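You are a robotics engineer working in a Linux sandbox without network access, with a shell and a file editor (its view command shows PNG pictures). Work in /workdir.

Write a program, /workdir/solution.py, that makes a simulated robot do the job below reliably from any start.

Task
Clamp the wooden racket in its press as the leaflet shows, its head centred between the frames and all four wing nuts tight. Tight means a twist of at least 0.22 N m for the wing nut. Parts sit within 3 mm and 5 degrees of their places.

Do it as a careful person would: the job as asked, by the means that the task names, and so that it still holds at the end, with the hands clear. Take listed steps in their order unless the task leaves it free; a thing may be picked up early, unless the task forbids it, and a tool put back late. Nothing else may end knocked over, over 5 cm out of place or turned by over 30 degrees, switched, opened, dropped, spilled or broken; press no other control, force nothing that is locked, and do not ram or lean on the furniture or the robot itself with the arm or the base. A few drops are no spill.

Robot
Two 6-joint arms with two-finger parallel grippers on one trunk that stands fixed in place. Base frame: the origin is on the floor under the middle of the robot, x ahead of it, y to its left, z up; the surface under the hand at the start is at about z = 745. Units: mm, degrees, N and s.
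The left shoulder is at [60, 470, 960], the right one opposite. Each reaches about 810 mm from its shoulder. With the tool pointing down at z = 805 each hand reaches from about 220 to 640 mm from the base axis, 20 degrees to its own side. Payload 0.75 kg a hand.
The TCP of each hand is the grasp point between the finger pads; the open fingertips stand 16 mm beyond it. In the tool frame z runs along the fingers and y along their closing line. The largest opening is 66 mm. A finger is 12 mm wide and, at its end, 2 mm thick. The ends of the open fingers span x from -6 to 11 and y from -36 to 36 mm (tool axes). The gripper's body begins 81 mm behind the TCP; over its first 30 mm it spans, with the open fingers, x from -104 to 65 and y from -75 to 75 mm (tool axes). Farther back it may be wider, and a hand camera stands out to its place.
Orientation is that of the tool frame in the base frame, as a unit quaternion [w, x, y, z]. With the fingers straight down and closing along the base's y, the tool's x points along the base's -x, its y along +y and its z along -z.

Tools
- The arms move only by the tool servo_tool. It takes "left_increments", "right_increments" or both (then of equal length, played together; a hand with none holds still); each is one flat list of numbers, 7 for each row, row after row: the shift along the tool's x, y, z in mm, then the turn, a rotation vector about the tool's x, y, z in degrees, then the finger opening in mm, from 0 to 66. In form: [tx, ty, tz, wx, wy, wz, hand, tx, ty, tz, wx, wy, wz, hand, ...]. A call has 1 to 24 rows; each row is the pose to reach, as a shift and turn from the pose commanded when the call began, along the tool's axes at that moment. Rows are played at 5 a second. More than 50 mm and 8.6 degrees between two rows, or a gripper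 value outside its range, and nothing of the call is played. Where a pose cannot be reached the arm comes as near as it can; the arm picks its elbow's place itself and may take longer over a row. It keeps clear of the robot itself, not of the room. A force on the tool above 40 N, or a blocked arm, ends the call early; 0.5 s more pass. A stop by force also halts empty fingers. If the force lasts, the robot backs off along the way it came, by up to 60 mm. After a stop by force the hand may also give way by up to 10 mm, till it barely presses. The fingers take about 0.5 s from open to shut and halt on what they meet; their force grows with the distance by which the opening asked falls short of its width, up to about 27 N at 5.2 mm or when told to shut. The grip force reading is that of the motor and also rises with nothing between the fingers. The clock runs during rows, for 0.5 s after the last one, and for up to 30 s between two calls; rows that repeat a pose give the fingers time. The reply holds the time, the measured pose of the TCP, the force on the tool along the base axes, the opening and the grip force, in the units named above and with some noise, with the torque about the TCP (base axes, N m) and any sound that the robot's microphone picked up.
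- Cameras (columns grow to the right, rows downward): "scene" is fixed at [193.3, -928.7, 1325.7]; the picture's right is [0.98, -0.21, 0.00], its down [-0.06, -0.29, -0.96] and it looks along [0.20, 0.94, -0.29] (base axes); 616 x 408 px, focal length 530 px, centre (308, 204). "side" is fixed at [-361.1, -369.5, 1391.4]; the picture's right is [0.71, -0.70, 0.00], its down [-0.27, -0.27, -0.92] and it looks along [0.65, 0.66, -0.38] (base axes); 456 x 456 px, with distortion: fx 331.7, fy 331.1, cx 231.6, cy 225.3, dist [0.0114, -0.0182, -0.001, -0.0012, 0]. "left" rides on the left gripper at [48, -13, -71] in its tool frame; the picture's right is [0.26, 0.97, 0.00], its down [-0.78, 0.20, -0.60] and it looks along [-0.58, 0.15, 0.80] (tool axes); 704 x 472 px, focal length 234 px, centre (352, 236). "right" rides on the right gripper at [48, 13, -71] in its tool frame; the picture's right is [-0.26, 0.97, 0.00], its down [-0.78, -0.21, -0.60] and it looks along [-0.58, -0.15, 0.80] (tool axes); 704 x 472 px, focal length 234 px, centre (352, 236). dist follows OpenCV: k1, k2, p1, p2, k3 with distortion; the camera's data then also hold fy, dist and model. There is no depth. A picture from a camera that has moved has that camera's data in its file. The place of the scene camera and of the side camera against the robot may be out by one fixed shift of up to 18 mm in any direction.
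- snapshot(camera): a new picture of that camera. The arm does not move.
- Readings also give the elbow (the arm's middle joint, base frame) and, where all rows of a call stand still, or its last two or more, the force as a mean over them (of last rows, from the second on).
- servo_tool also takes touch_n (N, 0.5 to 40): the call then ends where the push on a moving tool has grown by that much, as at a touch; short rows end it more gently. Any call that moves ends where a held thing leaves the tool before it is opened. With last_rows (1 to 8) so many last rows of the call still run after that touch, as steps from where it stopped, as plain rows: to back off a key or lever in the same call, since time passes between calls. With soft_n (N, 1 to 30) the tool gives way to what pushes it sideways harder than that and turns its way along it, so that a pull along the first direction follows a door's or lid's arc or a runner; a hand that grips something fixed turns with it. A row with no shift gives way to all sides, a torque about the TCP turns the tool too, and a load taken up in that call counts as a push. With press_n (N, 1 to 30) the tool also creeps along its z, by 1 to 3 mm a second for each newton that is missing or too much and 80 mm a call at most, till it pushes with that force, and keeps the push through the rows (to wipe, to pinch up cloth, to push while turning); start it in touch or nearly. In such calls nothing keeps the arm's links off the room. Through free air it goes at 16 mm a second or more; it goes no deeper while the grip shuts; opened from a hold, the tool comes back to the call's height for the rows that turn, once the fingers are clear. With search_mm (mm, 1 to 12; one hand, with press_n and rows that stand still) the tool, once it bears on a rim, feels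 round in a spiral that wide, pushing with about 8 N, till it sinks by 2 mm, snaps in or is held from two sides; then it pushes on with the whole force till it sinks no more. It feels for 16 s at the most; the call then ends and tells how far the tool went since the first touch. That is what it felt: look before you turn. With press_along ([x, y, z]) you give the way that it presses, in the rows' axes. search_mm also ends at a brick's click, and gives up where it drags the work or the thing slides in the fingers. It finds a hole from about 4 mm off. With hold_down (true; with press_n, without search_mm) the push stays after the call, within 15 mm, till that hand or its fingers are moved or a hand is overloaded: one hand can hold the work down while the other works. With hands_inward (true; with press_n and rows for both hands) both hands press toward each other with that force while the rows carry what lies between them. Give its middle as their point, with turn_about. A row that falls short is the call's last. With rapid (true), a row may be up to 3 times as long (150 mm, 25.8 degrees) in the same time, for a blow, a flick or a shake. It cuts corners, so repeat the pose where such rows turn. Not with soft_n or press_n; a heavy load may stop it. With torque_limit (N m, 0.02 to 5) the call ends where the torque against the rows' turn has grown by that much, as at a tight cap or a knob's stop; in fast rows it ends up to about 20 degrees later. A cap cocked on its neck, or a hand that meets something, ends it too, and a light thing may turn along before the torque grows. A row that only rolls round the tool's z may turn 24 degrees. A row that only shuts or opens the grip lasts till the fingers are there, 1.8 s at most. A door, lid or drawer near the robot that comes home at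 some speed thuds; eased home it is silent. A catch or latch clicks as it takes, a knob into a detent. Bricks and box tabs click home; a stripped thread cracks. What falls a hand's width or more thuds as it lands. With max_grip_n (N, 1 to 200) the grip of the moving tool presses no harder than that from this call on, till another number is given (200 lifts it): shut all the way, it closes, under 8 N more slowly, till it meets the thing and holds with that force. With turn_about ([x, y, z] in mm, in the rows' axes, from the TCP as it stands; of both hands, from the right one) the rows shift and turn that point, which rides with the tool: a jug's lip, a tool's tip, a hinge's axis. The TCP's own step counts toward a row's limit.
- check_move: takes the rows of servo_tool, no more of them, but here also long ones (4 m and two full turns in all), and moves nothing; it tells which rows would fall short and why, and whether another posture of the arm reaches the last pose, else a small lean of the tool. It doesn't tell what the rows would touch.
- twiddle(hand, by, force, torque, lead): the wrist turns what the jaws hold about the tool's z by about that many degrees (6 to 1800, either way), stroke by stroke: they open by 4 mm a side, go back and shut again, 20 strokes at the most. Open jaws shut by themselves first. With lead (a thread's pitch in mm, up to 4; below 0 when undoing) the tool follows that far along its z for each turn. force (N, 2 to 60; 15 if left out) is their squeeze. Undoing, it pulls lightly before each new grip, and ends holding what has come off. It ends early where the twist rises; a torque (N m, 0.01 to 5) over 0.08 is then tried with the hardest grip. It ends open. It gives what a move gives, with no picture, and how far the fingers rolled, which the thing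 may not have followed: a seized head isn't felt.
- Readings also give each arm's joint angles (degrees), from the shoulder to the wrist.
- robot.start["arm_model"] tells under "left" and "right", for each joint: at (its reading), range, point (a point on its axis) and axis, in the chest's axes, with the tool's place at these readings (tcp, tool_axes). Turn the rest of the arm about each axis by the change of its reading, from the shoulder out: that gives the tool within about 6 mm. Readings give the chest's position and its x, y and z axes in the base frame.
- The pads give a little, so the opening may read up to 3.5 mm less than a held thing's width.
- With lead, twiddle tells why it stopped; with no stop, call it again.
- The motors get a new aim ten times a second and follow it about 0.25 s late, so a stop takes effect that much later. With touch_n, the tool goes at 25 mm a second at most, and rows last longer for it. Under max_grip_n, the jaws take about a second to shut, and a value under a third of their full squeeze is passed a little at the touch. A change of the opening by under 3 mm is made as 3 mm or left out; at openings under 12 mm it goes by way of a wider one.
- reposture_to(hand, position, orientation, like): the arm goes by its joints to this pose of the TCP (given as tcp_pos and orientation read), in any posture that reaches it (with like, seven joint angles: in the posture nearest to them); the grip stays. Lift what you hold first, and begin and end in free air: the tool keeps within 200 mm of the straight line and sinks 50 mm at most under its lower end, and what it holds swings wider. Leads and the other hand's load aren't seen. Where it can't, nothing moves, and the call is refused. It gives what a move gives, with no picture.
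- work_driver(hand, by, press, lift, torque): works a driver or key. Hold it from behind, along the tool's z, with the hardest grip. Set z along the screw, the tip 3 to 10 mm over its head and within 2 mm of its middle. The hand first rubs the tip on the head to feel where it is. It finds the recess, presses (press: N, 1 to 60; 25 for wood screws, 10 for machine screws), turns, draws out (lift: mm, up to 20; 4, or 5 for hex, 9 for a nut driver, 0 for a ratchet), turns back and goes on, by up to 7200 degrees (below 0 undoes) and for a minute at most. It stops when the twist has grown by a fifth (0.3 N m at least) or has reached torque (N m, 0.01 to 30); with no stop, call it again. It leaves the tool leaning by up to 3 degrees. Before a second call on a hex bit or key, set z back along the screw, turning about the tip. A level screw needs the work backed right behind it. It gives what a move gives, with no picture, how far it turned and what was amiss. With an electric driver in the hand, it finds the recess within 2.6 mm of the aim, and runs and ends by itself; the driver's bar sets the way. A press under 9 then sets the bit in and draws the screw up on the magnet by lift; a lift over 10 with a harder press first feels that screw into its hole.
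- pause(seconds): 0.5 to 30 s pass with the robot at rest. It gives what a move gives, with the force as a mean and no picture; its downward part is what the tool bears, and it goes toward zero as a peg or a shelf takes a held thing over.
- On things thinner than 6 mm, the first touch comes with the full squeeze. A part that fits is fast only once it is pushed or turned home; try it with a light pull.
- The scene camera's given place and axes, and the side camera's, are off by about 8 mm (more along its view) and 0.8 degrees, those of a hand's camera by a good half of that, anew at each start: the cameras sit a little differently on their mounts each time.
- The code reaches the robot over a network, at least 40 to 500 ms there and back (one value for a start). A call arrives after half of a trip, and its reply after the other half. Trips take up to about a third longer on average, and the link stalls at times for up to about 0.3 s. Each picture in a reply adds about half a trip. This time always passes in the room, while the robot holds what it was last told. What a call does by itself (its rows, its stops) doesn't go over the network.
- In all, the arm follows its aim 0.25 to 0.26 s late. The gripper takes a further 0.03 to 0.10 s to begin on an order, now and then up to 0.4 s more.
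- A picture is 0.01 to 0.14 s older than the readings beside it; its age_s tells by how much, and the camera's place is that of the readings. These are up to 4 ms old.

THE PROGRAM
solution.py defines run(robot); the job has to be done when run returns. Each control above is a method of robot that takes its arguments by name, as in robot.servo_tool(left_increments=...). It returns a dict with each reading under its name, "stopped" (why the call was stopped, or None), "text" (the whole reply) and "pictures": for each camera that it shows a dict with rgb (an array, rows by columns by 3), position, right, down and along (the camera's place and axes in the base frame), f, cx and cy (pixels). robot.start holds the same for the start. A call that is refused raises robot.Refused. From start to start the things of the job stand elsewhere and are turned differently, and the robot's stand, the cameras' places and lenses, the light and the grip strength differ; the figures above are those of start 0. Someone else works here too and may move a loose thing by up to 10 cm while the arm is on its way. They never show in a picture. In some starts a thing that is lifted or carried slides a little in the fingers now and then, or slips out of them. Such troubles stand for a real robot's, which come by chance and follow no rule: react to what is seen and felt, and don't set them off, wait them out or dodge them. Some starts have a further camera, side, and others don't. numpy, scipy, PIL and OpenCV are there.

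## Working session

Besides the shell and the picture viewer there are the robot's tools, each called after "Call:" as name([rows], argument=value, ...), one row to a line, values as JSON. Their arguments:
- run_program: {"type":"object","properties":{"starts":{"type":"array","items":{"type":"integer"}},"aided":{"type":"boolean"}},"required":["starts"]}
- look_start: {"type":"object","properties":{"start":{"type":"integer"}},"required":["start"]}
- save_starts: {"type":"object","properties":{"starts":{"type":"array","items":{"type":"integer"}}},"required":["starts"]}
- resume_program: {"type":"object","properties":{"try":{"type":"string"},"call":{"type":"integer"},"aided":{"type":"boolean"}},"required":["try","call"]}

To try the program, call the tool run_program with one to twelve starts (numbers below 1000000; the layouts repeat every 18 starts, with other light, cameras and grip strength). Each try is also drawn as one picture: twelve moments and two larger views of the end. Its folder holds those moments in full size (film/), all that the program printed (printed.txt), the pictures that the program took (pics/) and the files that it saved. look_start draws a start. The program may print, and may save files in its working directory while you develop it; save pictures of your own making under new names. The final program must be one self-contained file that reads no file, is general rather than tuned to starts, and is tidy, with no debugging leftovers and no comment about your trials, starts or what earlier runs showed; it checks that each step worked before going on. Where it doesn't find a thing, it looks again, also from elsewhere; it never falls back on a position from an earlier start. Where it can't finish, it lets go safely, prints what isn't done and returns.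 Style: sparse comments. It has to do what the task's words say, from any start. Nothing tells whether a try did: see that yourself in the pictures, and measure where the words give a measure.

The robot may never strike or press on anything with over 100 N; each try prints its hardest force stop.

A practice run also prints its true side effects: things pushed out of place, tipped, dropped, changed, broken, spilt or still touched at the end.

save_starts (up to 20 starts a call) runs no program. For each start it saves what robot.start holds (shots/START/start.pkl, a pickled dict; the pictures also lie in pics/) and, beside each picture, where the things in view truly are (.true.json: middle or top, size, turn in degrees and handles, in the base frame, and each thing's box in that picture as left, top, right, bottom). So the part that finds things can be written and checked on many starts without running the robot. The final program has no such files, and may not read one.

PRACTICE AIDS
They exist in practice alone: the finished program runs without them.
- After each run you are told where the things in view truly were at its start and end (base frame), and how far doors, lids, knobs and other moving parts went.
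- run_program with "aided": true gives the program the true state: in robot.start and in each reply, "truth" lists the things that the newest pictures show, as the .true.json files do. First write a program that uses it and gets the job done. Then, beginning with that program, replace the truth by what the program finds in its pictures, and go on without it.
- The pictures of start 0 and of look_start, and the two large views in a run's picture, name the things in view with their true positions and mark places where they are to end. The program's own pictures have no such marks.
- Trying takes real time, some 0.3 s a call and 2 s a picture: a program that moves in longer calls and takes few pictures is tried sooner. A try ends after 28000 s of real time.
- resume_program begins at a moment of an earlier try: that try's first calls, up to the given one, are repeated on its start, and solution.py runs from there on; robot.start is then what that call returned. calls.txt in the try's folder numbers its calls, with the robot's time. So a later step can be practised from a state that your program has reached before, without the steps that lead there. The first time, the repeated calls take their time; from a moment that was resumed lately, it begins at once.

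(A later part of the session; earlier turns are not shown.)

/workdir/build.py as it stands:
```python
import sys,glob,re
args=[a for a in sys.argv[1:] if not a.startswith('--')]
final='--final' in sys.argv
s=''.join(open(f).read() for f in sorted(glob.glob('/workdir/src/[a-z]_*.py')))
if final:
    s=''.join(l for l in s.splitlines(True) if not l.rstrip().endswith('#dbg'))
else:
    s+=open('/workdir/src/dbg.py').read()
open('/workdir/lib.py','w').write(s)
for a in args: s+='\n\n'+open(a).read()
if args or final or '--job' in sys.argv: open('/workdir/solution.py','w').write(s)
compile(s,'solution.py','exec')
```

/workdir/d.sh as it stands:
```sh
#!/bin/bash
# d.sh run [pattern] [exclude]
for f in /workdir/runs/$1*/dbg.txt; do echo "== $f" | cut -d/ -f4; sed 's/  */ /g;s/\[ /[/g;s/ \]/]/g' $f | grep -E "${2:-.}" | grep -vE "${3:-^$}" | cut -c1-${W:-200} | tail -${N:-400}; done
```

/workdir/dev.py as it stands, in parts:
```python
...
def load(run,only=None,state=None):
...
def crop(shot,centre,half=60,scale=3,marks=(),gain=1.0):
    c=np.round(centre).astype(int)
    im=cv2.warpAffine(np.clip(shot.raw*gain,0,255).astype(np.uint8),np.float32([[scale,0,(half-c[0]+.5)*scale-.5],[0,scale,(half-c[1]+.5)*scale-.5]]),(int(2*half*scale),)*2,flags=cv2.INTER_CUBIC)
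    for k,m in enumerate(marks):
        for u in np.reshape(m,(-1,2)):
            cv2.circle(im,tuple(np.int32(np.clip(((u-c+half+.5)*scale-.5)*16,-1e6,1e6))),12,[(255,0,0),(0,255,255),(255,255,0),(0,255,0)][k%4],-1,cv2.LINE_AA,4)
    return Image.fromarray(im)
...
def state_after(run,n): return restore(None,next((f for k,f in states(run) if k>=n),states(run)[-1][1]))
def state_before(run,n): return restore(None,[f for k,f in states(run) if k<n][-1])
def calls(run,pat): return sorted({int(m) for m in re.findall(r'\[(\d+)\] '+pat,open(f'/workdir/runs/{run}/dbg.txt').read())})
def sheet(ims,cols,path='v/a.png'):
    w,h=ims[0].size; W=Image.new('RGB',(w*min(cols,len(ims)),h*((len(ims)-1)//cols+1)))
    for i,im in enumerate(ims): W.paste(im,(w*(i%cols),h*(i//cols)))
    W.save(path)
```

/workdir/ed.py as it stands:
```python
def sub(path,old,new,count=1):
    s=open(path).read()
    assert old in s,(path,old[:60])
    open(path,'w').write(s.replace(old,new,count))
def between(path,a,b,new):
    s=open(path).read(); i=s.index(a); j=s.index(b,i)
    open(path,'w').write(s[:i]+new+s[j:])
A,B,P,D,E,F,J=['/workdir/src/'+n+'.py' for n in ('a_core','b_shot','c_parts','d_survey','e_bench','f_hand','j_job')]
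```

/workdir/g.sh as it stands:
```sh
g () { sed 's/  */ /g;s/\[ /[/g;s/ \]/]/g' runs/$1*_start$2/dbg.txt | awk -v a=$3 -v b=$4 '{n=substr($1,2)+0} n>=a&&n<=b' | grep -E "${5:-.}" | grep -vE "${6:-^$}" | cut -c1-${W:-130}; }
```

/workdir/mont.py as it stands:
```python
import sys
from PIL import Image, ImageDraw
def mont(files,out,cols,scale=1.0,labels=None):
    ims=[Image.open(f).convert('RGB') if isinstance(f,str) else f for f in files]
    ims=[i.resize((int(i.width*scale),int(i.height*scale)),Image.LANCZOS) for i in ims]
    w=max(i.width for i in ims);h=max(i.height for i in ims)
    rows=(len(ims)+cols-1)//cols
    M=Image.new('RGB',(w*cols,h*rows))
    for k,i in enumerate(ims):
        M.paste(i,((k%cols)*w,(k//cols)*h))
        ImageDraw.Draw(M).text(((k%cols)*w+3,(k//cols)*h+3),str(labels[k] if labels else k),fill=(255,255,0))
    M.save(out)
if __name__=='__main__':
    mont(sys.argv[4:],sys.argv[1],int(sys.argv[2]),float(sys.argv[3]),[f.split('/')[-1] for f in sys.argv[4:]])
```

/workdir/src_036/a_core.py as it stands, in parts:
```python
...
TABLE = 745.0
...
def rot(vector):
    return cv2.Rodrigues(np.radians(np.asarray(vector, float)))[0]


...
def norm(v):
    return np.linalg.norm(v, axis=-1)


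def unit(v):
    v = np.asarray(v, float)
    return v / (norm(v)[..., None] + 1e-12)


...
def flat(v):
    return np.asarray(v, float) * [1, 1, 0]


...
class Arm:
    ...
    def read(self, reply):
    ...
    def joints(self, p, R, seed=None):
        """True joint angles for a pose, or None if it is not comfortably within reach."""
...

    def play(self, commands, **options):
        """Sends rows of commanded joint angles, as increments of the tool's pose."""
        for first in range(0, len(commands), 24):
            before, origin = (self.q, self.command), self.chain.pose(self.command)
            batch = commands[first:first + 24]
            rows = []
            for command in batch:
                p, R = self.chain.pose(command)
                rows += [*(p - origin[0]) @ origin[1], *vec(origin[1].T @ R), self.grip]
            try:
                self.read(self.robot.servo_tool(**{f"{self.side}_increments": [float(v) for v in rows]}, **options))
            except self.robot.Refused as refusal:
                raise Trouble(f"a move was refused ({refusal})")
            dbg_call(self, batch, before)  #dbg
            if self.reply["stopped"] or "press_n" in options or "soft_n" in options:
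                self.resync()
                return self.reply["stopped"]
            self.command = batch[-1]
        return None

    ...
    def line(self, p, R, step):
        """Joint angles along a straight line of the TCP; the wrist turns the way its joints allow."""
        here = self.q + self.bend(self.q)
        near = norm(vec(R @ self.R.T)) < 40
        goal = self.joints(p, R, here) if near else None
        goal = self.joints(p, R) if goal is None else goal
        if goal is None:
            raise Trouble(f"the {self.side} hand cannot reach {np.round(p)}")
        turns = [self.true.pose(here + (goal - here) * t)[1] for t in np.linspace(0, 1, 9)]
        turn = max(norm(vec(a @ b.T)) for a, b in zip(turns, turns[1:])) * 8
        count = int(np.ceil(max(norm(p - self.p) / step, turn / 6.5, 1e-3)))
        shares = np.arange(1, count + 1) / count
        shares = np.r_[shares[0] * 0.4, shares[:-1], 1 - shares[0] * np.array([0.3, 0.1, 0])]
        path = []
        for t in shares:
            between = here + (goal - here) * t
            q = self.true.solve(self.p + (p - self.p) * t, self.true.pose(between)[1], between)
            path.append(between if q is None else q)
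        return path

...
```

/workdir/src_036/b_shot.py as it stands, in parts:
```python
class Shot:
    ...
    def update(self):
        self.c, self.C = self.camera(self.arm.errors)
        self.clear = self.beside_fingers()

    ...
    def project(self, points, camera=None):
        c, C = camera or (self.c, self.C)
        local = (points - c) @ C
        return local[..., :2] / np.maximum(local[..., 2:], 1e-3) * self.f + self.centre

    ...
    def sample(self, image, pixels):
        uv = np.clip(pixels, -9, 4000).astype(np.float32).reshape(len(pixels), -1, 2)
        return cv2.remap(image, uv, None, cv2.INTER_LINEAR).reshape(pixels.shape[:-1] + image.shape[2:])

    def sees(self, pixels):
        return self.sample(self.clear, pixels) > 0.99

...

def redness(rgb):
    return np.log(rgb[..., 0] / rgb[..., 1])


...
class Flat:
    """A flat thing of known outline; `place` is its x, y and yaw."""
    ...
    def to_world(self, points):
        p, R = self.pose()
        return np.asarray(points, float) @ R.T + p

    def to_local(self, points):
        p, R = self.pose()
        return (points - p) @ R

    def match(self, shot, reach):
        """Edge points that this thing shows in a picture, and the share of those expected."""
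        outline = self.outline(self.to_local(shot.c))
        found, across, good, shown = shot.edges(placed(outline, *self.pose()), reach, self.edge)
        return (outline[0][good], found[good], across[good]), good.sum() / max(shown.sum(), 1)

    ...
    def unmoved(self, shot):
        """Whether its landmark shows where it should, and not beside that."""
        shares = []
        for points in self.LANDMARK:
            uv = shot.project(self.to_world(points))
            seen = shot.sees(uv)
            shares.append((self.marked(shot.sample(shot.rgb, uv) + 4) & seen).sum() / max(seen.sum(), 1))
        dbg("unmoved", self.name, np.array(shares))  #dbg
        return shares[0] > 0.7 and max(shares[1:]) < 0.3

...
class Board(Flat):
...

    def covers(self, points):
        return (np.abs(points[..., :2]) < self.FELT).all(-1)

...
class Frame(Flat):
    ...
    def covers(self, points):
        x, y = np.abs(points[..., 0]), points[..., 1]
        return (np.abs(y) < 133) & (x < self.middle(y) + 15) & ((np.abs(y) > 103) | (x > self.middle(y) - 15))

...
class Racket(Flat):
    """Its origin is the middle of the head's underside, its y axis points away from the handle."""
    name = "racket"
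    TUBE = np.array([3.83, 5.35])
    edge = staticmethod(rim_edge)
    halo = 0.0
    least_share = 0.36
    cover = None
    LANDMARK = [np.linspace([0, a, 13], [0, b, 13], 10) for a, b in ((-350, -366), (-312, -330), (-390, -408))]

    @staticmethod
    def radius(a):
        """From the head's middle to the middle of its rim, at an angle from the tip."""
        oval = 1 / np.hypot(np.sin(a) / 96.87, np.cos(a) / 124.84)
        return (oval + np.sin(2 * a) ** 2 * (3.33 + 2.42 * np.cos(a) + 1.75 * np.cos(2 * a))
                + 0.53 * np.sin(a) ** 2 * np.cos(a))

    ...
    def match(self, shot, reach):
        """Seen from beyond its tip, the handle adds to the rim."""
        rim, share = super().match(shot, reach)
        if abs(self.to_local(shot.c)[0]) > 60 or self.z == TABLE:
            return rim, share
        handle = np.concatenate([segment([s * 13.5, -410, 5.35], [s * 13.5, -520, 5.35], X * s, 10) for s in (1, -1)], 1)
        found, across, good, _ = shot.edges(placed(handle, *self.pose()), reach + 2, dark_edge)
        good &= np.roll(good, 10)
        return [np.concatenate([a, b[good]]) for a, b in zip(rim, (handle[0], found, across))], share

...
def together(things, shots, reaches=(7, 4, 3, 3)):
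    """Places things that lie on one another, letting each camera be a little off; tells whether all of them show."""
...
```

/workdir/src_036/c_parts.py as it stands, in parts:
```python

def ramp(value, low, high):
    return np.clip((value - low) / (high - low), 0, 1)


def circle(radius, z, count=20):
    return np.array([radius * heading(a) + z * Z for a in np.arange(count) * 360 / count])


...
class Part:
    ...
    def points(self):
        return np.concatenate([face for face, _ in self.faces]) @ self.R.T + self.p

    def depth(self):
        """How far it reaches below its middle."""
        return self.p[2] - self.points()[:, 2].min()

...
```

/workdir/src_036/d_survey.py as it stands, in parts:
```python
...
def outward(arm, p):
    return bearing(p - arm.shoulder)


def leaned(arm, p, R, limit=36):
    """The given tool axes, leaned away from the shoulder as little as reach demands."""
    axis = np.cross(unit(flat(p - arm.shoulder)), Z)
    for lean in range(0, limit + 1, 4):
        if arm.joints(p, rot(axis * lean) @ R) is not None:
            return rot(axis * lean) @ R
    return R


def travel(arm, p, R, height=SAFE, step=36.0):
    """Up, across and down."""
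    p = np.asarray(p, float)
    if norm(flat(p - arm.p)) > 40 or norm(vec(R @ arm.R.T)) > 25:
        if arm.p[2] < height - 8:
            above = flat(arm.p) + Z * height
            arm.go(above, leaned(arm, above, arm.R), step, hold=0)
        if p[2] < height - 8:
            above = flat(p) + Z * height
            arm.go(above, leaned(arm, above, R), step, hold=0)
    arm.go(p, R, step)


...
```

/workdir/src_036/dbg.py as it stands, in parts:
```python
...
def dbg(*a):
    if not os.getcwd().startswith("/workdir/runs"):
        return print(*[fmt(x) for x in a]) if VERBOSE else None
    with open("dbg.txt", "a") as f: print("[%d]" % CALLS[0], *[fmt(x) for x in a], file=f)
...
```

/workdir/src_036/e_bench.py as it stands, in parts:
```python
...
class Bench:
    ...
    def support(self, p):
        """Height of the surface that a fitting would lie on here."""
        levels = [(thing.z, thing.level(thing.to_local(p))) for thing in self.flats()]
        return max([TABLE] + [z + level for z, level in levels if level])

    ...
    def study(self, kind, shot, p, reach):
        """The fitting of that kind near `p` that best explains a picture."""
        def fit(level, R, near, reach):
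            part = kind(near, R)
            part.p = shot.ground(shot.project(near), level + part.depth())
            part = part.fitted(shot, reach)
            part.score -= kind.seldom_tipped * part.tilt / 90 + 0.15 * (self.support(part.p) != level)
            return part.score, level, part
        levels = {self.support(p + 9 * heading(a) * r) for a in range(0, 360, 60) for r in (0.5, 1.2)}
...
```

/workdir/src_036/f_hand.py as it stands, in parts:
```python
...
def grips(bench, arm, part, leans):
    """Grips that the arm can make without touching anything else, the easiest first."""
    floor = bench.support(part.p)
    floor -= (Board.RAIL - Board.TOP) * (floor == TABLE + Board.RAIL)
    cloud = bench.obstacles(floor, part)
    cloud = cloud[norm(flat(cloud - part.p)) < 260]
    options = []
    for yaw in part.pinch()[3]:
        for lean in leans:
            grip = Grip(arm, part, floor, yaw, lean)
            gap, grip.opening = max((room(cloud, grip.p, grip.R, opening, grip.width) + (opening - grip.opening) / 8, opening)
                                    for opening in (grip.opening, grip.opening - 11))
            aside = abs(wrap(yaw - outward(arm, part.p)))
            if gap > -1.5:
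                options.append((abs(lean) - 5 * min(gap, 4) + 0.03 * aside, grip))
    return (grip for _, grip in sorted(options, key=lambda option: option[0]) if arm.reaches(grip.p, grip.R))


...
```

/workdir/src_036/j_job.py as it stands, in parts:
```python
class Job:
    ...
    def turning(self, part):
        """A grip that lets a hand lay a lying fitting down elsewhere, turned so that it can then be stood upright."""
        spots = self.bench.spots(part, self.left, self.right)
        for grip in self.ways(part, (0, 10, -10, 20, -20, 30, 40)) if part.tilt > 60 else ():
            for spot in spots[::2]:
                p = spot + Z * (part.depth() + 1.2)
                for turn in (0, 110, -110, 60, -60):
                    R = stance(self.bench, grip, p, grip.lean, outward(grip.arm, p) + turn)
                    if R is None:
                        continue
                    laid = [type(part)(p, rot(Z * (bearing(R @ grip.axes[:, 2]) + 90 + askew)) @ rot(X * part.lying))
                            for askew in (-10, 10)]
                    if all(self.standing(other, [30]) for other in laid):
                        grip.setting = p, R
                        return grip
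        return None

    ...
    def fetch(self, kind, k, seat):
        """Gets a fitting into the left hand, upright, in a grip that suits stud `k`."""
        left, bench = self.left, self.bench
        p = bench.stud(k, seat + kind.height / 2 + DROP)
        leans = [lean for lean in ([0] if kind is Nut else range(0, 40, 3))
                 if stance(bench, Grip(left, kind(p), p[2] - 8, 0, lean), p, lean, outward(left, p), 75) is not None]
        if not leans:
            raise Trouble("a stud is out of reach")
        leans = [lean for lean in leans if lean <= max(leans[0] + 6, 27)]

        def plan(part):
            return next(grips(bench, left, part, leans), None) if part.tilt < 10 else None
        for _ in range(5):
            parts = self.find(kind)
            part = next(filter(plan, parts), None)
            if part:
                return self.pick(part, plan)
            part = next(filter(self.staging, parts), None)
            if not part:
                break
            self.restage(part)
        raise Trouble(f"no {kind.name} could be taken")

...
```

```bash
cd /workdir && N=3 ./d.sh 036 'REL' | cut -c1-150; . ./g.sh; g 036 12 190 202 . 'track|candidate'; g 036 4 690 698 . 'track|candidate'; W=400 g 036 4 660 720 scan;  g 036 13 730 750
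```

```text
036_start0
[1203] REL [542.5 311.82 -5.53] racket [0.43 -0.49 1.01] top [-1.05 0.27 -0.03] TRUE [1.24 -0.82] [-1.09 0.9]
[1219] REL [542.42 318.55 -5.81] racket [0.11 -0.63 1.01] top [-1.24 0.45 -0.06] TRUE [1.26 -0.9] [-1.2 1.89]
[1223] REL [542.48 318.33 -5.8] racket [0.23 -0.54 0.96] top [-1.16 0.43 -0.07] TRUE [1.37 -0.9] [-1.2 1.89]
036_start10
036_start12
[1304] REL [497.51 357.08 -2.27] racket [1. -0.66 0.55] top [-0.54 0.51 -0.06] TRUE [-1.85 -0.47] [-1.04 0.96]
[1320] REL [526.65 273.8 -1.66] racket [0.76 -0.71 0.03] top [-0.4 0.46 -0.06] TRUE [-0.14 -1.39] [-1.03 0.97]
[1324] REL [526.72 273.8 -1.68] racket [0.77 -0.74 0.08] top [-0.43 0.52 -0.04] TRUE [-0.24 -1.39] [-1.03 0.97]
036_start13
[1324] REL [475.13 314.15 -1.59] racket [0.47 -1.02 -0.1] top [0.25 0.8 0.13] TRUE [-2.91 -1.47] [-0.03 1.]
[1340] REL [476.97 234.84 -0.69] racket [0.39 -1.12 0.02] top [0.22 0.73 0.13] TRUE [-3.61 -1.36] [-0.01 1.]
[1344] REL [476.83 234.86 -0.66] racket [0.48 -1.15 -0.02] top [0.24 0.67 0.1] TRUE [-3.57 -1.36] [-0.01 1.]
036_start16
[1373] REL [531.29 220.52 -3.09] racket [1.43 -0.11 0.68] top [-0.16 0.27 -0.11] TRUE [-0.42 0.5] [-0.11 2.]
[1393] REL [530.93 225.91 -3.29] racket [-0.31 -0.08 -1.78] top [-0.26 0.68 -0.1] TRUE [7.16 -0.69] [-0.06 1.]
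[1397] REL [530.9 225.6 -3.3] racket [-0.68 0.06 -2.93] top [-0.09 0.24 -0.12] TRUE [11.26 -0.86] [-0.06 1.]
036_start17
[1351] REL [524.05 215.93 -2.76] racket [-0.62 -0.43 0.74] top [-0.97 0.09 0.06] TRUE [-3.82 0.39] [-2.09 1.9]
[1367] REL [527.91 223.39 -2.68] racket [-0.62 -0.33 0.71] top [-0.93 0.15 0.04] TRUE [-2.93 -0.56] [-1.05 0.95]
[1371] REL [527.72 223.72 -2.69] racket [-0.62 -0.42 0.72] top [-0.99 0.15 0.04] TRUE [-2.91 -0.56] [-1.05 0.95]
036_start2
[1322] REL [513.68 253.69 -4.26] racket [-1.15 0.25 -0.55] top [0.75 0.22 0.06] TRUE [7.14 0.51] [-0.07 1.]
[1338] REL [515.2 258.6 -4.28] racket [-1.2 0.07 -0.44] top [0.63 0.17 0.08] TRUE [7.81 0.59] [0.92 1.07]
[1342] REL [515.18 258.48 -4.28] racket [-1.24 0.09 -0.61] top [0.68 0.23 0.07] TRUE [8.42 0.59] [0.92 1.07]
036_start3
036_start4
[1246] REL [458.22 274.28 -2.11] racket [-0.61 -0.65 0.23] top [-1.28 0.39 -0.04] TRUE [-1.27 -0.46] [-2.07 1.92]
[1262] REL [485.59 211.26 -0.57] racket [-0.4 -0.64 0.3] top [-1.1 0.18 -0.05] TRUE [-2.02 -0.32] [-1.02 1.99]
[1266] REL [485.53 211.69 -0.56] racket [-0.42 -0.64 0.3] top [-1.1 0.04 -0.08] TRUE [-2.07 -0.32] [-1.02 1.99]
036_start5
[859] REL [471.98 299.86 -4.56] racket [-0.48 -0.15 -0.45] top [-0.67 -1.07 -0.21] TRUE [3.85 0.23] [-1.99 -0.16]
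[1265] REL [474.41 301.01 -5.6] racket [-0.7 -0.21 -0.37] top [-0.96 -1.02 -0.15] TRUE [3.3 -0.09] [-1.09 0.9]
[1269] REL [474.36 301.21 -5.6] racket [-0.85 -0.3 -0.36] top [-1.07 -0.97 -0.18] TRUE [3.3 -0.09] [-1.09 0.9]
036_start7
[242] REL [516.12 311.09 -0.46] racket [-0.58 -0.55 0.23] TRUE [-1.19 -1.31]
036_start9
[1229] REL [519.91 255.43 -2.88] racket [-0.41 -0.89 -0.08] top [-1.4 0.57 0.] TRUE [1.65 -1.49] [-1.05 0.95]
[1245] REL [522.83 262.55 -2.83] racket [-0.24 -0.9 -0.09] top [-1.2 0.3 -0.02] TRUE [1.53 -1.49] [-1.05 0.95]
[1249] REL [522.98 262.34 -2.83] racket [-0.38 -0.99 -0.05] top [-1.26 0.5 0.02] TRUE [1.36 -1.49] [-1.05 0.95]
[195] spacer [2.23 0.2 0.] 0.65
[195] spacer [1.77 -0.49 0.] 0.62
[195] sighted [1.25 0.21 1.36] 0.25
[195] CHECKPOINT 3 slip_on clock 326.00 cpu 16.41
[200] close spacer [538.55 -165.76 749.75] [7.92 -4.34 0.] 0.00 0.00 grip right 30.00 0
[200] TROUBLE slip_on the spacer is no longer there
[693] wing nut [0.59 2.46 0.] 0.60
[693] wing nut [0.45 2.84 0.] 0.65
[693] sighted [0.65 2.88 -0.48] 0.05
[693] CHECKPOINT 14 start_nut clock 1215.90 cpu 46.29
[696] close wing nut [408.18 -170.91 761.] [14.67 5.51 -3.] 90.00 0.04 grip right 0.00 0
[696] TROUBLE start_nut the wing nut is no longer there
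[707] scan win[392 -233 764]/0:0.52 win[376 -107 764]/0:0.47
[734] stroke [-0.15 0.15 -2.34] 0.08 18.30 None
[738] stroke [-1.23 -0.32 -1.04] 0.06 21.00 None
[742] TEXT servo_tool stopped in row 4 (left hand): the held thing left the tool; the commanded pose is now the measured one
[742] stroke [-0.92 -0.42 -1.43] 0.00 19.90 stopped in row 4 (left hand): the held thing left the tool; the commanded pose is now 
[748] wing nut [-2.76 3.47 0.] 0.62
[748] wing nut [-2.58 2.02 0.] 0.60
[748] sighted [-3.25 2.02 1.88] 0.69
[748] CHECKPOINT 15 start_nut clock 1617.60 cpu 50.97
```

```bash
cd /workdir && . ./g.sh; g 036 16 1365 1399; python3 -c "
from dev import *
job,shots=load('036_start16',only=range(1390,1400))
print(sorted(shots))
b=job.bench; ims=[]
for n in sorted(shots)[-2:]:
    s=shots[n]
    (pts,found,ac),sh=b.racket.match(s,3)
    im=Image.fromarray(cv2.resize(s.raw,None,fx=2,fy=2,interpolation=cv2.INTER_CUBIC)); a=np.array(im)
    for u in s.project(b.racket.to_world(pts)): cv2.circle(a,tuple(np.int32((u*2+.5)*16)),10,(0,255,255),-1,cv2.LINE_AA,4)
    for u in s.project(b.racket.to_world(np.linspace([0,-130,5],[0,-538,5],30))): cv2.circle(a,tuple(np.int32((u*2+.5)*16)),14,(255,0,0),-1,cv2.LINE_AA,4)
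    ims.append(Image.fromarray(a[100:800,250:1150]))
sheet(ims,2)
"
```

```text
[1365] slide [-4.94 -12.25 -0.97]
[1366] slide [1. 1.92 0.42]
[1373] track TopFrame [530.85 221.28 -3.23] [-1.46 -4.12 0.21] 0.56 [0.12 0.13 0.07]
[1373] together [0.61 0.96 0.52] [-0.27 -0.48 0.81 0.2 0.61 0.55] (488 124 117)
[1373] REL [531.29 220.52 -3.09] racket [1.43 -0.11 0.68] top [-0.16 0.27 -0.11] TRUE [-0.42 0.5] [-0.11 2.]
[1382] clasp top frame [-1.03 0.02 0.27] 25.80 [0.29 0.43 -0.22]
[1383] slide [1.77 6.41 0.31]
[1384] slide [1.79 6.15 0.32]
[1385] slide [2.39 2.47 0.56]
[1386] slide [2.35 2.31 0.66]
[1393] track TopFrame [530.4 226.91 -3.41] [-0.44 1.69 0.26] 0.56 [0.11 0.13 0.07]
[1393] together [0.58 0.98 0.51] [-0.27 -0.39 0.72 0.32 0.49 0.4] (484 123 117)
[1393] REL [530.93 225.91 -3.29] racket [-0.31 -0.08 -1.78] top [-0.26 0.68 -0.1] TRUE [7.16 -0.69] [-0.06 1.]
[1393] CHECKPOINT 26 slide_back clock 2350.60 cpu 64.82
[1397] track TopFrame [530.48 226.27 -3.43] [-0.23 -0.33 -0.04] 0.54 [0.12 0.14 0.08]
[1397] together [0.58 0.96 0.49] [-0.26 -0.49 0.88 0.24 0.51 0.64] (467 124 110)
[1397] REL [530.9 225.6 -3.3] racket [-0.68 0.06 -2.93] top [-0.09 0.24 -0.12] TRUE [11.26 -0.86] [-0.06 1.]
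[1397] CHECKPOINT 27 check_result clock 2360.10 cpu 65.07
[1391, 1393, 1395, 1397]
```

View /workdir/v/a.png

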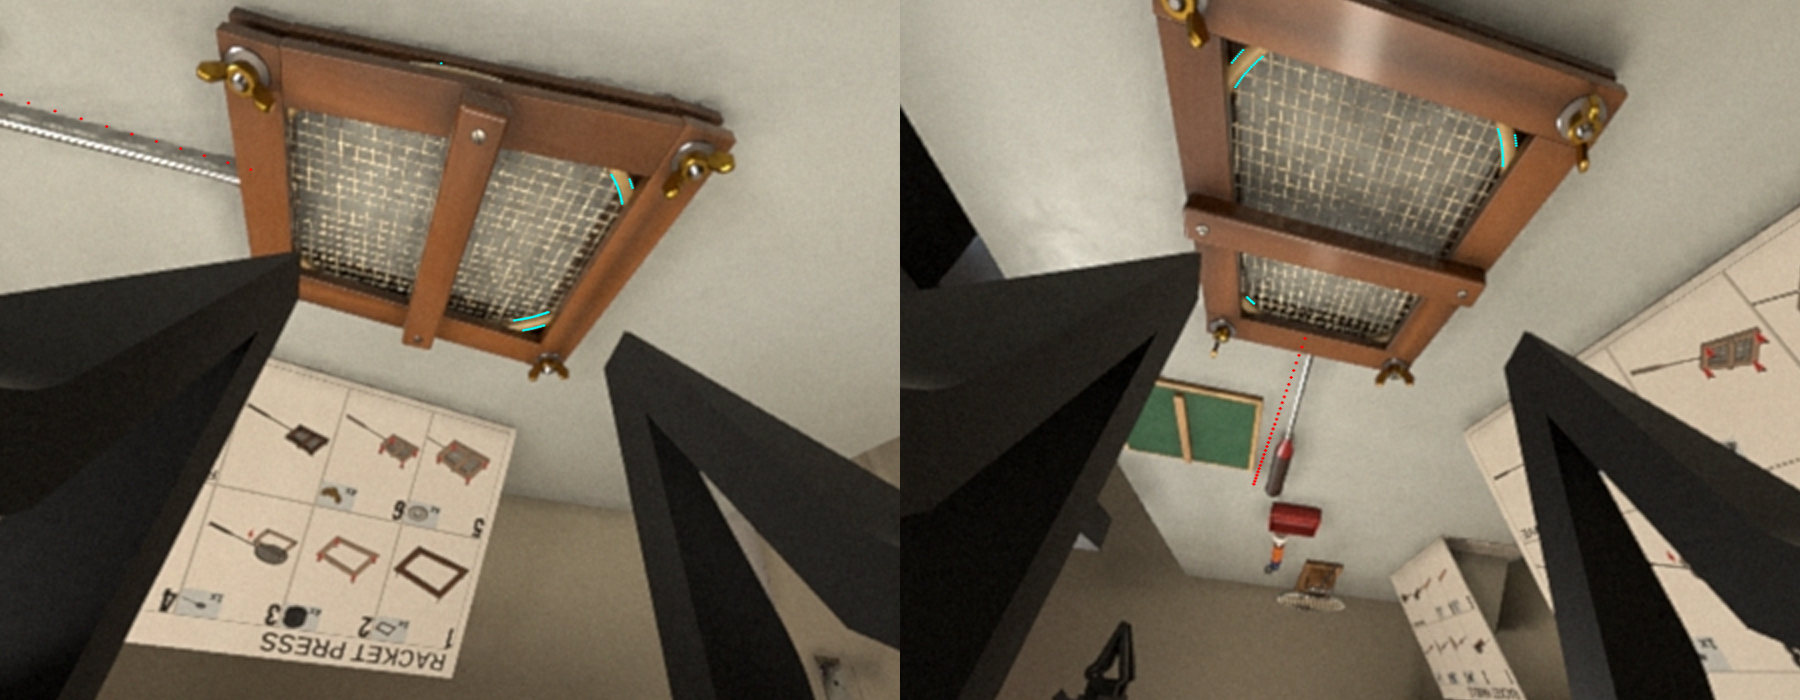

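```bash
cd /workdir && python3 - <<'E'
from ed import *
between(B,'''        """Seen from beyond its tip, the handle''','''    def covers(self, points):
        return np.abs(norm(points[..., :2]) - self.radius''','''        """Seen from beyond its tip, the red cone before the handle adds to the rim."""
        rim, share = super().match(shot, reach)
        if abs(self.to_local(shot.c)[0]) > 60 or self.z == TABLE:
            return rim, share
        grid = np.dstack([*np.meshgrid(np.arange(-60, 61.0), np.linspace(-352, -378, 14)), np.full((14, 121), 5.35)])
        uv = shot.project(self.to_world(grid))
        red = ramp(redness(shot.sample(shot.rgb, uv) + 4), 0.4, 0.6) * shot.sees(uv)
        width = red.sum(1, keepdims=True)
        cone = grid[:, 60], (uv * red[..., None]).sum(1) / (width + 1e-6), unit(uv[:, -1] - uv[:, 0])
        return [np.concatenate([a, b[np.abs(width[:, 0] - 20) < 16]]) for a, b in zip(rim, cone)], share

''')
s=open(P).read()
r='''
def ramp(value, low, high):
    return np.clip((value - low) / (high - low), 0, 1)

'''
assert s.startswith(r+'\n') 
open(P,'w').write(s[len(r):])
sub(B,'def redness(rgb):','def ramp(value, low, high):\n    return np.clip((value - low) / (high - low), 0, 1)\n\n\ndef redness(rgb):')
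E
head -5 src/c_parts.py; tail -3 src/b_shot.py; python3 build.py; cat > t_press.py <<'E'
from dev import *
import sys,copy
lib.VERBOSE=False; lib.dbg=lambda *a:None
for st in (0,2,4,5,9,12,13,16,17):
    run=f'036_start{st}/'; C=calls(run,'REL')
    job,shots=load(run,only=[n+d for n in C for d in (0,-2,-3,-4)])
    print(st,end=': ')
    for n in C[-6:]:
        S=[shots[k] for k in sorted(shots) if k<=n][-2:]
        b=state_after(run,n).bench
        l=[l for l in open(f'runs/{run}dbg.txt') if l.startswith(f'[{n}] REL')][0]
        A=[np.array(x.split(),float) for x in re.findall(r'\[(.*?)\]',l)[1:]]
        if len(A)<4: continue
        R=rot(Z*A[0][2]); out=[]
        for d in (-4,4):
            b.frame.place=A[0].copy(); b.racket.place=A[0]+R@A[1]+[0,0,d]; b.top.place=A[0]+R@A[2]
            for s in S: s.update()
            ok=together([b.top,b.frame,b.racket],S)
            out.append((b.racket.place-b.frame.place)@R)
        w=len(b.racket.match(S[1],3)[0][0])-len(Flat.match(b.racket,S[1],3)[0][0])
        print(np.round(out[0],1),'d%.1f'%norm(out[0]-out[1]),w,end=' ')
    print()
E
python3 t_press.py
```

```text
def ramp(value, low, high):
    return np.clip((value - low) / (high - low), 0, 1)

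    for shot in [shot for shot, _ in views] + finger_shots:
        shot.update()
    return [int((np.abs(r) < 0.8).sum()) / max(len(r), 30) for r in misfits(x)]
0: [-0.1 -0.2  0.8] d0.0 14 [ 0.7 -0.5  0.9] d0.0 14 [-0.  -0.6  0.7] d0.0 14 [ 0.4 -0.5  0.9] d0.0 14 [ 0.1 -0.6  1. ] d0.0 13 [ 0.2 -0.5  0.9] d0.0 14 
2: [-2.1 -0.8  1.6] d0.0 9 [-0.7  0.2 -0.4] d2.1 10 [-1.2  0.2  0.2] d1.7 10 [-1.1  0.2 -0.3] d2.1 10 [-1.2  0.  -0.3] d2.3 9 [-1.2  0.1 -0.5] d2.4 10 
4: [ 0.1 -0.9 -0.2] d0.0 14 [ 1.  -1.7  0.6] d0.0 14 [-0.4 -0.7  0.1] d0.0 14 [-0.6 -0.7  0.1] d0.0 14 [-0.4 -0.6  0.3] d0.0 14 [-0.4 -0.6  0.2] d0.0 14 
5: [ 0.1 -0.8  0.3] d0.0 14 [ 1.6 -0.9  0.4] d0.0 14 [-0.2 -2.2 -0.3] d0.0 14 [-0.5 -0.1 -0.5] d0.0 14 [-0.8 -0.2 -0.5] d0.0 14 [-1.  -0.3 -0.5] d0.0 14 
9: [ 0.2 -2.7  0.2] d0.0 14 [-0.3 -1.  -0.1] d0.0 14 [-0.3 -0.8 -0.2] d0.0 14 [-0.4 -0.9 -0.2] d0.0 14 [-0.3 -0.9 -0.1] d0.0 14 [-0.4 -1.  -0.1] d0.0 14 
12: [ 0.5 -1.8  0.4] d0.0 14 [ 0.4 -0.8  0.3] d0.0 14 [ 1.  -0.9  0.5] d0.1 14 [ 1.  -0.6  0.4] d0.0 13 [ 1.  -0.7  0.3] d0.0 14 [ 0.9 -0.7  0.3] d0.1 14 
13: [-0.4 -0.6 -0.1] d0.0 14 [-0.5 -0.6 -0.1] d0.0 14 [ 0.7 -1.1 -0. ] d0.0 14 [ 0.5 -1.  -0.1] d0.0 14 [ 0.4 -1.1 -0. ] d0.0 14 [ 0.5 -1.1 -0. ] d0.0 14 
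16: [ 3.1 -2.2  1.6] d0.0 11 [ 0.4 -0.  -2.1] d3.6 10 [ 1.9 -0.   1. ] d0.0 11 [ 1.5 -0.1  0.9] d0.0 11 [ 1.4 -0.1  0.9] d0.0 11 [ 1.6 -0.   0.9] d0.0 10 
17: [-1.  -0.4  0.5] d0.0 14 [-0.4 -0.6  0.7] d0.0 14 [-0.8 -0.4  0.7] d0.0 14 [-0.6 -0.4  0.7] d0.0 14 [-0.7 -0.3  0.6] d0.0 14 [-0.6 -0.4  0.7] d0.0 14 Traceback (most recent call last):
  File "<stdin>", line 21, in <module>
AssertionError
```

```bash
cd /workdir && python3 - <<'E'
from ed import *
s=open(P).read()
r='''def ramp(value, low, high):
    return np.clip((value - low) / (high - low), 0, 1)


'''
open(P,'w').write(s.replace(r,''))
sub(B,'def redness(rgb):',r+'def redness(rgb):')
E
python3 build.py; python3 -c "
from dev import *
ims=[]
for st in (0,2,4,5,9,12,13,16,17):
    run=f'036_start{st}/'; n=calls(run,'REL')[-1]
    job,shots=load(run,only=[n]); s=shots[n]; r=job.bench.racket
    grid = np.dstack([*np.meshgrid(np.arange(-60, 61.0), np.linspace(-345, -405, 11)), np.full((11, 121), 5.35)])
    uv=s.project(r.to_world(grid)); c=s.sample(s.rgb,uv)+4
    print(st,redness(c).max(1),np.median(redness(c)).round(2))
    ims.append(crop(s,uv[5,60],30,3))
    m=calls(run,'unmoved racket')[0]
    s=load(run,only=[m])[1][m]; r=state_before(run,m).bench.racket
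    ims.append(crop(s,s.project(r.to_world([0,-360,13])),90,1,[s.project(r.to_world(p)) for p in r.LANDMARK]))
sheet(ims,6)
"
```

```text
0 [0.4  0.62 0.8  0.87 0.92 0.96 1.01 0.99 0.94 0.86 0.75] -0.01
2 [0.22 0.36 0.55 0.7  0.82 0.9  0.92 0.89 0.86 0.82 0.73] 0.0
4 [0.39 0.7  0.86 0.96 1.02 1.06 1.09 1.08 1.03 0.95 0.86] -0.01
5 [0.26 0.54 0.76 0.88 0.94 0.98 1.02 1.01 0.97 0.9  0.83] -0.01
9 [0.41 0.66 0.83 0.91 1.   1.03 1.08 1.11 1.05 0.97 0.88] -0.0
12 [0.41 0.67 0.81 0.91 1.   1.04 1.07 1.08 1.05 0.96 0.87] -0.01
13 [0.5  0.69 0.81 0.89 0.94 0.99 0.99 0.95 0.9  0.81 0.7 ] -0.0
16 [0.21 0.41 0.62 0.77 0.88 0.96 0.99 0.99 0.98 0.94 0.86] 0.01
17 [0.33 0.61 0.82 0.93 1.05 1.06 1.09 1.11 1.06 0.97 0.84] -0.01
```

View /workdir/v/a.png

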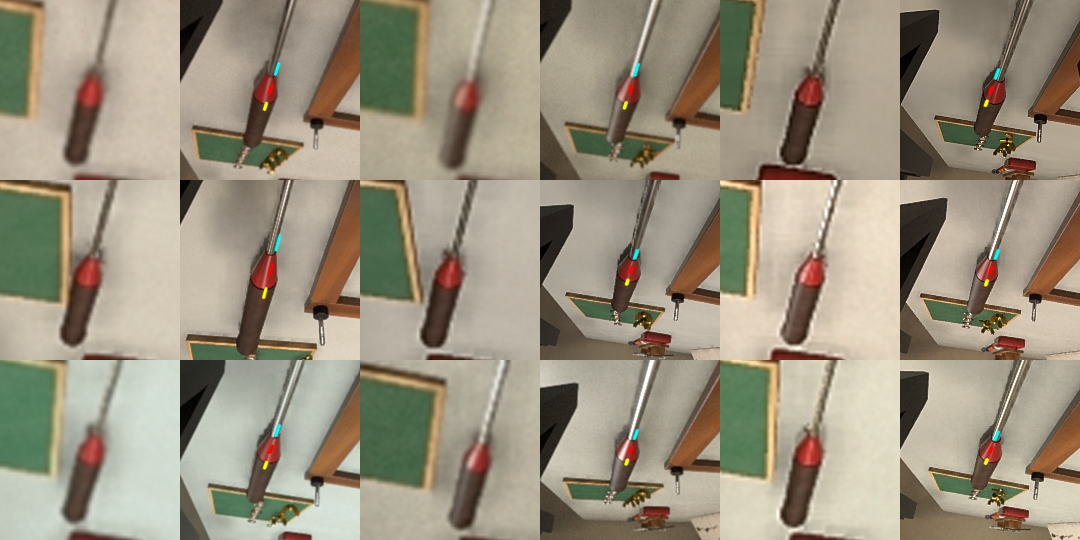

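```bash
cd /workdir && python3 - <<'E'
from ed import *
sub(B,"np.linspace(-352, -378, 14)), np.full((14, 121), 5.35)","np.linspace(-360, -395, 50)), np.full((50, 121), 5.35)")
sub(B,"np.abs(width[:, 0] - 20) < 16","np.abs(width[:, 0] - 24) < 20")
sub(B,"[np.linspace([0, a, 13], [0, b, 13], 10) for a, b in ((-350, -366), (-312, -330), (-390, -408))]","[np.linspace([-9, y, 11], [9, y, 11], 12) for y in (-365, -325, -410)]")
sub(B,"return shares[0] > 0.7 and max(shares[1:]) < 0.3","return shares[0] > 0.5 > max(shares[1:])")
E
python3 build.py; python3 t_press.py | cut -c1-150; python3 -c "
from dev import *
for st in (0,2,4,5,7,9,12,13,16,17):
    run=f'036_start{st}/'
    m=calls(run,'unmoved racket')[0]
    s=load(run,only=[m])[1][m]; r=state_before(run,m).bench.racket
    r.unmoved(s)
"
```

```text
0: [-0.1 -0.2  0.8] d0.0 50 [ 0.7 -0.6  0.9] d0.0 50 [ 0.1 -0.6  0.8] d0.0 50 [ 0.4 -0.5  1. ] d0.0 50 [ 0.2 -0.6  1. ] d0.0 50 [ 0.3 -0.5  0.9] d0.0 
2: [-2.1 -0.8  1.7] d0.0 47 [-0.4  0.2  1.8] d0.1 50 [-0.9 -0.   2. ] d0.0 50 [-0.8  0.   1.9] d0.0 50 [-0.6 -0.   1.9] d0.0 49 [-0.7  0.   2. ] d0.0 
4: [ 0.1 -0.9 -0.2] d0.0 50 [ 1.1 -1.7  0.6] d0.0 50 [-0.4 -0.7  0.1] d0.0 50 [-0.6 -0.6  0.2] d0.0 50 [-0.4 -0.6  0.3] d0.0 50 [-0.4 -0.6  0.3] d0.0 
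5: [ 0.1 -0.8  0.4] d0.0 50 [ 1.6 -0.9  0.4] d0.0 50 [-0.2 -2.1 -0.2] d0.0 50 [-0.5 -0.1 -0.5] d0.0 50 [-0.7 -0.2 -0.5] d0.0 50 [-0.9 -0.3 -0.5] d0.0 
9: [ 0.2 -2.7  0.2] d0.0 50 [-0.3 -1.  -0.1] d0.0 50 [-0.3 -0.8 -0.2] d0.0 50 [-0.4 -0.9 -0.1] d0.0 50 [-0.3 -0.9 -0.1] d0.0 50 [-0.4 -1.  -0.1] d0.0 
12: [ 0.6 -1.9  0.5] d0.0 50 [ 0.4 -0.8  0.4] d0.0 50 [ 1.1 -0.9  0.6] d0.0 50 [ 1.  -0.6  0.5] d0.0 50 [ 1.1 -0.7  0.5] d0.0 50 [ 1.  -0.7  0.4] d0.0
13: [-0.4 -0.6 -0.1] d0.0 50 [-0.5 -0.5 -0.1] d0.0 50 [ 0.7 -1.1 -0. ] d0.0 50 [ 0.5 -1.   0. ] d0.0 50 [ 0.4 -1.1  0. ] d0.0 50 [ 0.5 -1.2  0. ] d0.0
16: [ 3.2 -2.2  1.7] d0.0 50 [ 2.2 -0.1  1. ] d0.0 50 [ 1.9 -0.   1. ] d0.0 50 [ 1.6 -0.1  1. ] d0.0 50 [ 1.5 -0.1  1. ] d0.0 50 [ 1.6 -0.   1. ] d0.0
17: [-1.  -0.4  0.5] d0.0 50 [-0.4 -0.6  0.7] d0.0 50 [-0.8 -0.4  0.7] d0.0 50 [-0.6 -0.4  0.7] d0.0 50 [-0.7 -0.3  0.6] d0.0 50 [-0.6 -0.4  0.7] d0.0
unmoved racket [0.83 0.   0.  ]
unmoved racket [0.5 0.  0. ]
unmoved racket [0.75 0.   0.  ]
unmoved racket [0.67 0.   0.  ]
unmoved racket [0.83 0.   0.  ]
unmoved racket [0.92 0.   0.  ]
unmoved racket [0.58 0.   0.  ]
unmoved racket [0.92 0.   0.  ]
unmoved racket [0.58 0.   0.  ]
unmoved racket [0.92 0.   0.  ]
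```

```bash
cd /workdir && python3 - <<'E'
from ed import *
sub(B,"return shares[0] > 0.5 > max(shares[1:])","return shares[0] > 0.35 > max(shares[1:])")
sub(A,"""        goal = self.joints(p, R) if goal is None else goal
""","""        goal = self.joints(p, self.leaned(p, R, 8, 1)) if goal is None else goal
""")
sub(A,"""    def play(self, commands""",'''    def leaned(self, p, R, limit=36, step=4):
        """The given tool axes, leaned away from the shoulder as little as reach demands."""
        axis = np.cross(unit(flat(p - self.shoulder)), Z)
        options = (rot(axis * lean) @ R for lean in range(0, limit + 1, step))
        return next((option for option in options if self.joints(p, option) is not None), R)

    def play(self, commands''')
between(D,"def leaned(arm","def travel(","")
import re
for f in (D,J,F,E):
    s=open(f).read(); open(f,'w').write(re.sub(r'leaned\((arm|left), ',r'\1.leaned(',s))
sub(J,"lean, outward(left, p), 75) is not None]","lean, outward(left, p), 75,\n                           590 if kind is Nut else 582) is not None]")
sub(E,"""            part.score -= kind.seldom_tipped * part.tilt / 90 + 0.15 * (self.support(part.p) != level)
""","""            under = [self.support(q) for q in [part.p, *part.p + circle(6 * (part.tilt < 10), 0, 6)]]
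            part.score -= kind.seldom_tipped * part.tilt / 90 + 0.15 * (not under[0] == max(under) == level)
""")
E
grep -n "leaned" src/*.py | cut -c1-150; python3 build.py; python3 -c "
from dev import *
run='036_start3/'
job,shots=load(run,only=[118,122]); b=state_before(run,118).bench
print(b.board.place)
for n,p in ((118,[419.6,-141.3,749.75]),(122,[418.67,-136.8,758.75])):
    s=b.study(Spacer,shots[n],np.array(p),12); print(s.p,s.score,b.board.to_local(s.p))
"; cat t_scan.py | head -40
```

```text
src/a_core.py:202:    def leaned(self, p, R, limit=36, step=4):
src/a_core.py:203:        """The given tool axes, leaned away from the shoulder as little as reach demands."""
src/a_core.py:275:        goal = self.joints(p, self.leaned(p, R, 8, 1)) if goal is None else goal
src/d_survey.py:23:            arm.go(above, arm.leaned(above, arm.R), step, hold=0)
src/d_survey.py:26:            arm.go(above, arm.leaned(above, R), step, hold=0)
src/j_job.py:219:            travel(left, at, left.leaned(at, R), CARRY)
src/j_job.py:277:                R_turned = left.leaned(top, downward(bearing(-R[:, 0]) + turn), lean)
src/j_job.py:340:        left.go(left.p + 45 * Z, left.leaned(left.p + 45 * Z, R))
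src/j_job.py:389:                left.go(left.p + 45 * Z, left.leaned(left.p + 45 * Z, left.R))
src/j_job.py:630:                    arm.move(above, arm.leaned(above, arm.R))
[ 328.2  -217.97    2.89]
[ 418.67 -136.8   758.75] 0.7326432466506958 [94.45 76.51 13.75]
[ 422.48 -135.53  754.55] 0.7199150280952453 [98.32 77.58  9.55]
from dev import *
import sys,time
lib.VERBOSE=False
NAMES={'spacer':'black spacer','washer':'steel washer','wing nut':'wing nut'}
def one(st):
    r=f'032_start{st}'
    job,shots=load(r+'/',only=range(1,45),state=states(r)[0][1])
    b=job.bench; b.loose=[]
    T=truth(st); c=np.array(T['fittings board'][0]['centre']); off=flat(b.board.place-c)
    b.racket.place=np.r_[(np.array(T['wooden racket'][0]['centre'])+off+204.7*Y)[:2],0]
    S=[s for s in shots.values() if s.arm.side=='right' and s.n<20][1:]
    S=[S[0],S[1],S[4]]
    t=time.time(); b.scan(S); t=time.time()-t
    out=[f'{st} {t:.0f}s']
    used=set()
    for n,tn in NAMES.items():
        out.append(n[:3])
        for tt in T[tn]:
            p=np.array(tt['centre'])+off
            m=[q for q in b.loose if q.name==n and norm(flat(q.p-p))<12]
            if m: used.add(id(m[0])); out.append('%.2f'%m[0].score+('!' if (m[0].tilt>10)!=(tt['tilt']>10) else ''))
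            else: out.append('MISS(%s)'%' '.join('%s%.2f'%(q.name[:2],q.score) for q in b.rest if norm(flat(q.p-p))<14))
    out+=['FALSE %s%s%.2f'%(q.name,np.round(b.board.to_local(q.p)),q.score) for q in b.loose if id(q) not in used]
    for n,tn in NAMES.items():
        f=[q.score for q in b.rest if q.name==n and min(norm(flat(q.p-np.array(tt['centre'])-off)) for tt in T[tn])>18]
        out.append('%s~%.2f'%(n[:2],max(f,default=0)))
    return ' '.join(out)
from multiprocessing import Pool
for o in Pool(2).map(one,[0,1,2,3,5,7,9,10,12,13,16,17]): print(o)
```

```bash
cd /workdir && python3 - <<'E'
from ed import *
between(E,"            under = [","            return part.score, level","""            near, far = ([self.support(q) for q in part.p + circle(radius, 0, 6)] for radius in (2.5, 6))
            unlikely = level not in near or part.tilt < 10 and max(far) > level
            part.score -= kind.seldom_tipped * part.tilt / 90 + 0.15 * unlikely
""")
sub(F,"""    floor = bench.support(part.p)
    floor -= (Board.RAIL - Board.TOP) * (floor == TABLE + Board.RAIL)
""","""    floor = part.p[2] - part.depth()
    if abs(floor - TABLE - Board.RAIL) < 0.5:
        floor = TABLE + Board.TOP
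""")
sub(J,"""                    laid = [type(part)(p, rot(""","""                    laid = [type(part)(p - 1.2 * Z, rot(""")
E
python3 build.py; python3 -c "
from dev import *
run='036_start3/'
job,shots=load(run,only=[118,122]); b=state_before(run,118).bench
for n,p in ((118,[419.6,-141.3,749.75]),(122,[418.67,-136.8,758.75])):
    s=b.study(Spacer,shots[n],np.array(p),12); print(s.p,s.score,b.board.to_local(s.p))
"; python3 t_scan.py 2>&1 | cut -c1-170; python3 t_mc.py
```

```text
[ 418.67 -136.8   758.75] 0.7326432466506958 [94.45 76.51 13.75]
[ 420.22 -135.87  758.75] 0.8291224241256714 [96.05 77.36 13.75]
0 5s spa 0.85 0.71 0.85 0.85 was 0.73 0.67 0.69 0.64 win 0.47 0.48 0.48 0.70 sp~0.30 wa~0.00 wi~0.13
1 6s spa 0.66 0.85 0.69 0.64 was 0.79 0.78 0.78 0.75 win 0.50 0.43 0.61 0.51 sp~0.33 wa~0.54 wi~0.12
2 6s spa 0.62 0.76 0.76 0.77 was 0.63 0.62 0.64 0.60 win 0.63 0.48 0.43 0.45 sp~0.34 wa~0.49 wi~0.10
3 7s spa 0.63 0.68 0.63 0.80 was 0.72 0.70 0.73 0.68 win 0.48 0.48 0.48 0.51 sp~0.32 wa~0.54 wi~0.11
5 4s spa 0.67 0.79 0.67 0.86 was 0.69 0.63 0.67 0.61 win 0.54 0.65 0.44 0.47 sp~0.29 wa~0.00 wi~0.10
7 8s spa 0.68 0.81 0.65 0.64 was 0.64 0.59 0.65 0.60 win 0.61 0.46 0.45 0.50 sp~0.33 wa~0.49 wi~0.13
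9 6s spa 0.76 0.70 0.85 0.70 was 0.74 0.66 0.75 0.65 win 0.45 0.60 0.48 0.62 sp~0.29 wa~0.00 wi~0.00
10 4s spa 0.84 0.66 0.80 0.67 was 0.74 0.71 0.72 0.68 win 0.45 0.68 0.47 0.48 sp~0.31 wa~0.00 wi~0.12
12 7s spa 0.67 0.72 0.65 0.64 was 0.68 0.70 0.70 0.69 win 0.47 0.44 0.55 0.47 sp~0.34 wa~0.53 wi~0.13
13 5s spa 0.70 0.76 0.67 0.85 was 0.61 0.54 0.54 0.53 win 0.46 0.53 0.46 0.62 sp~0.29 wa~0.00 wi~0.11
16 5s spa 0.86 0.75 0.70 0.76 was 0.68 0.66 0.68 0.61 win 0.50 0.50 0.48 0.52 sp~0.27 wa~0.00 wi~0.11
17 5s spa 0.81 0.70 0.74 0.85 was 0.70 0.61 0.70 0.56 win 0.47 0.44 0.45 0.44 sp~0.30 wa~0.00 wi~0.10
turned 38 maxtime 8.894369125366211
```

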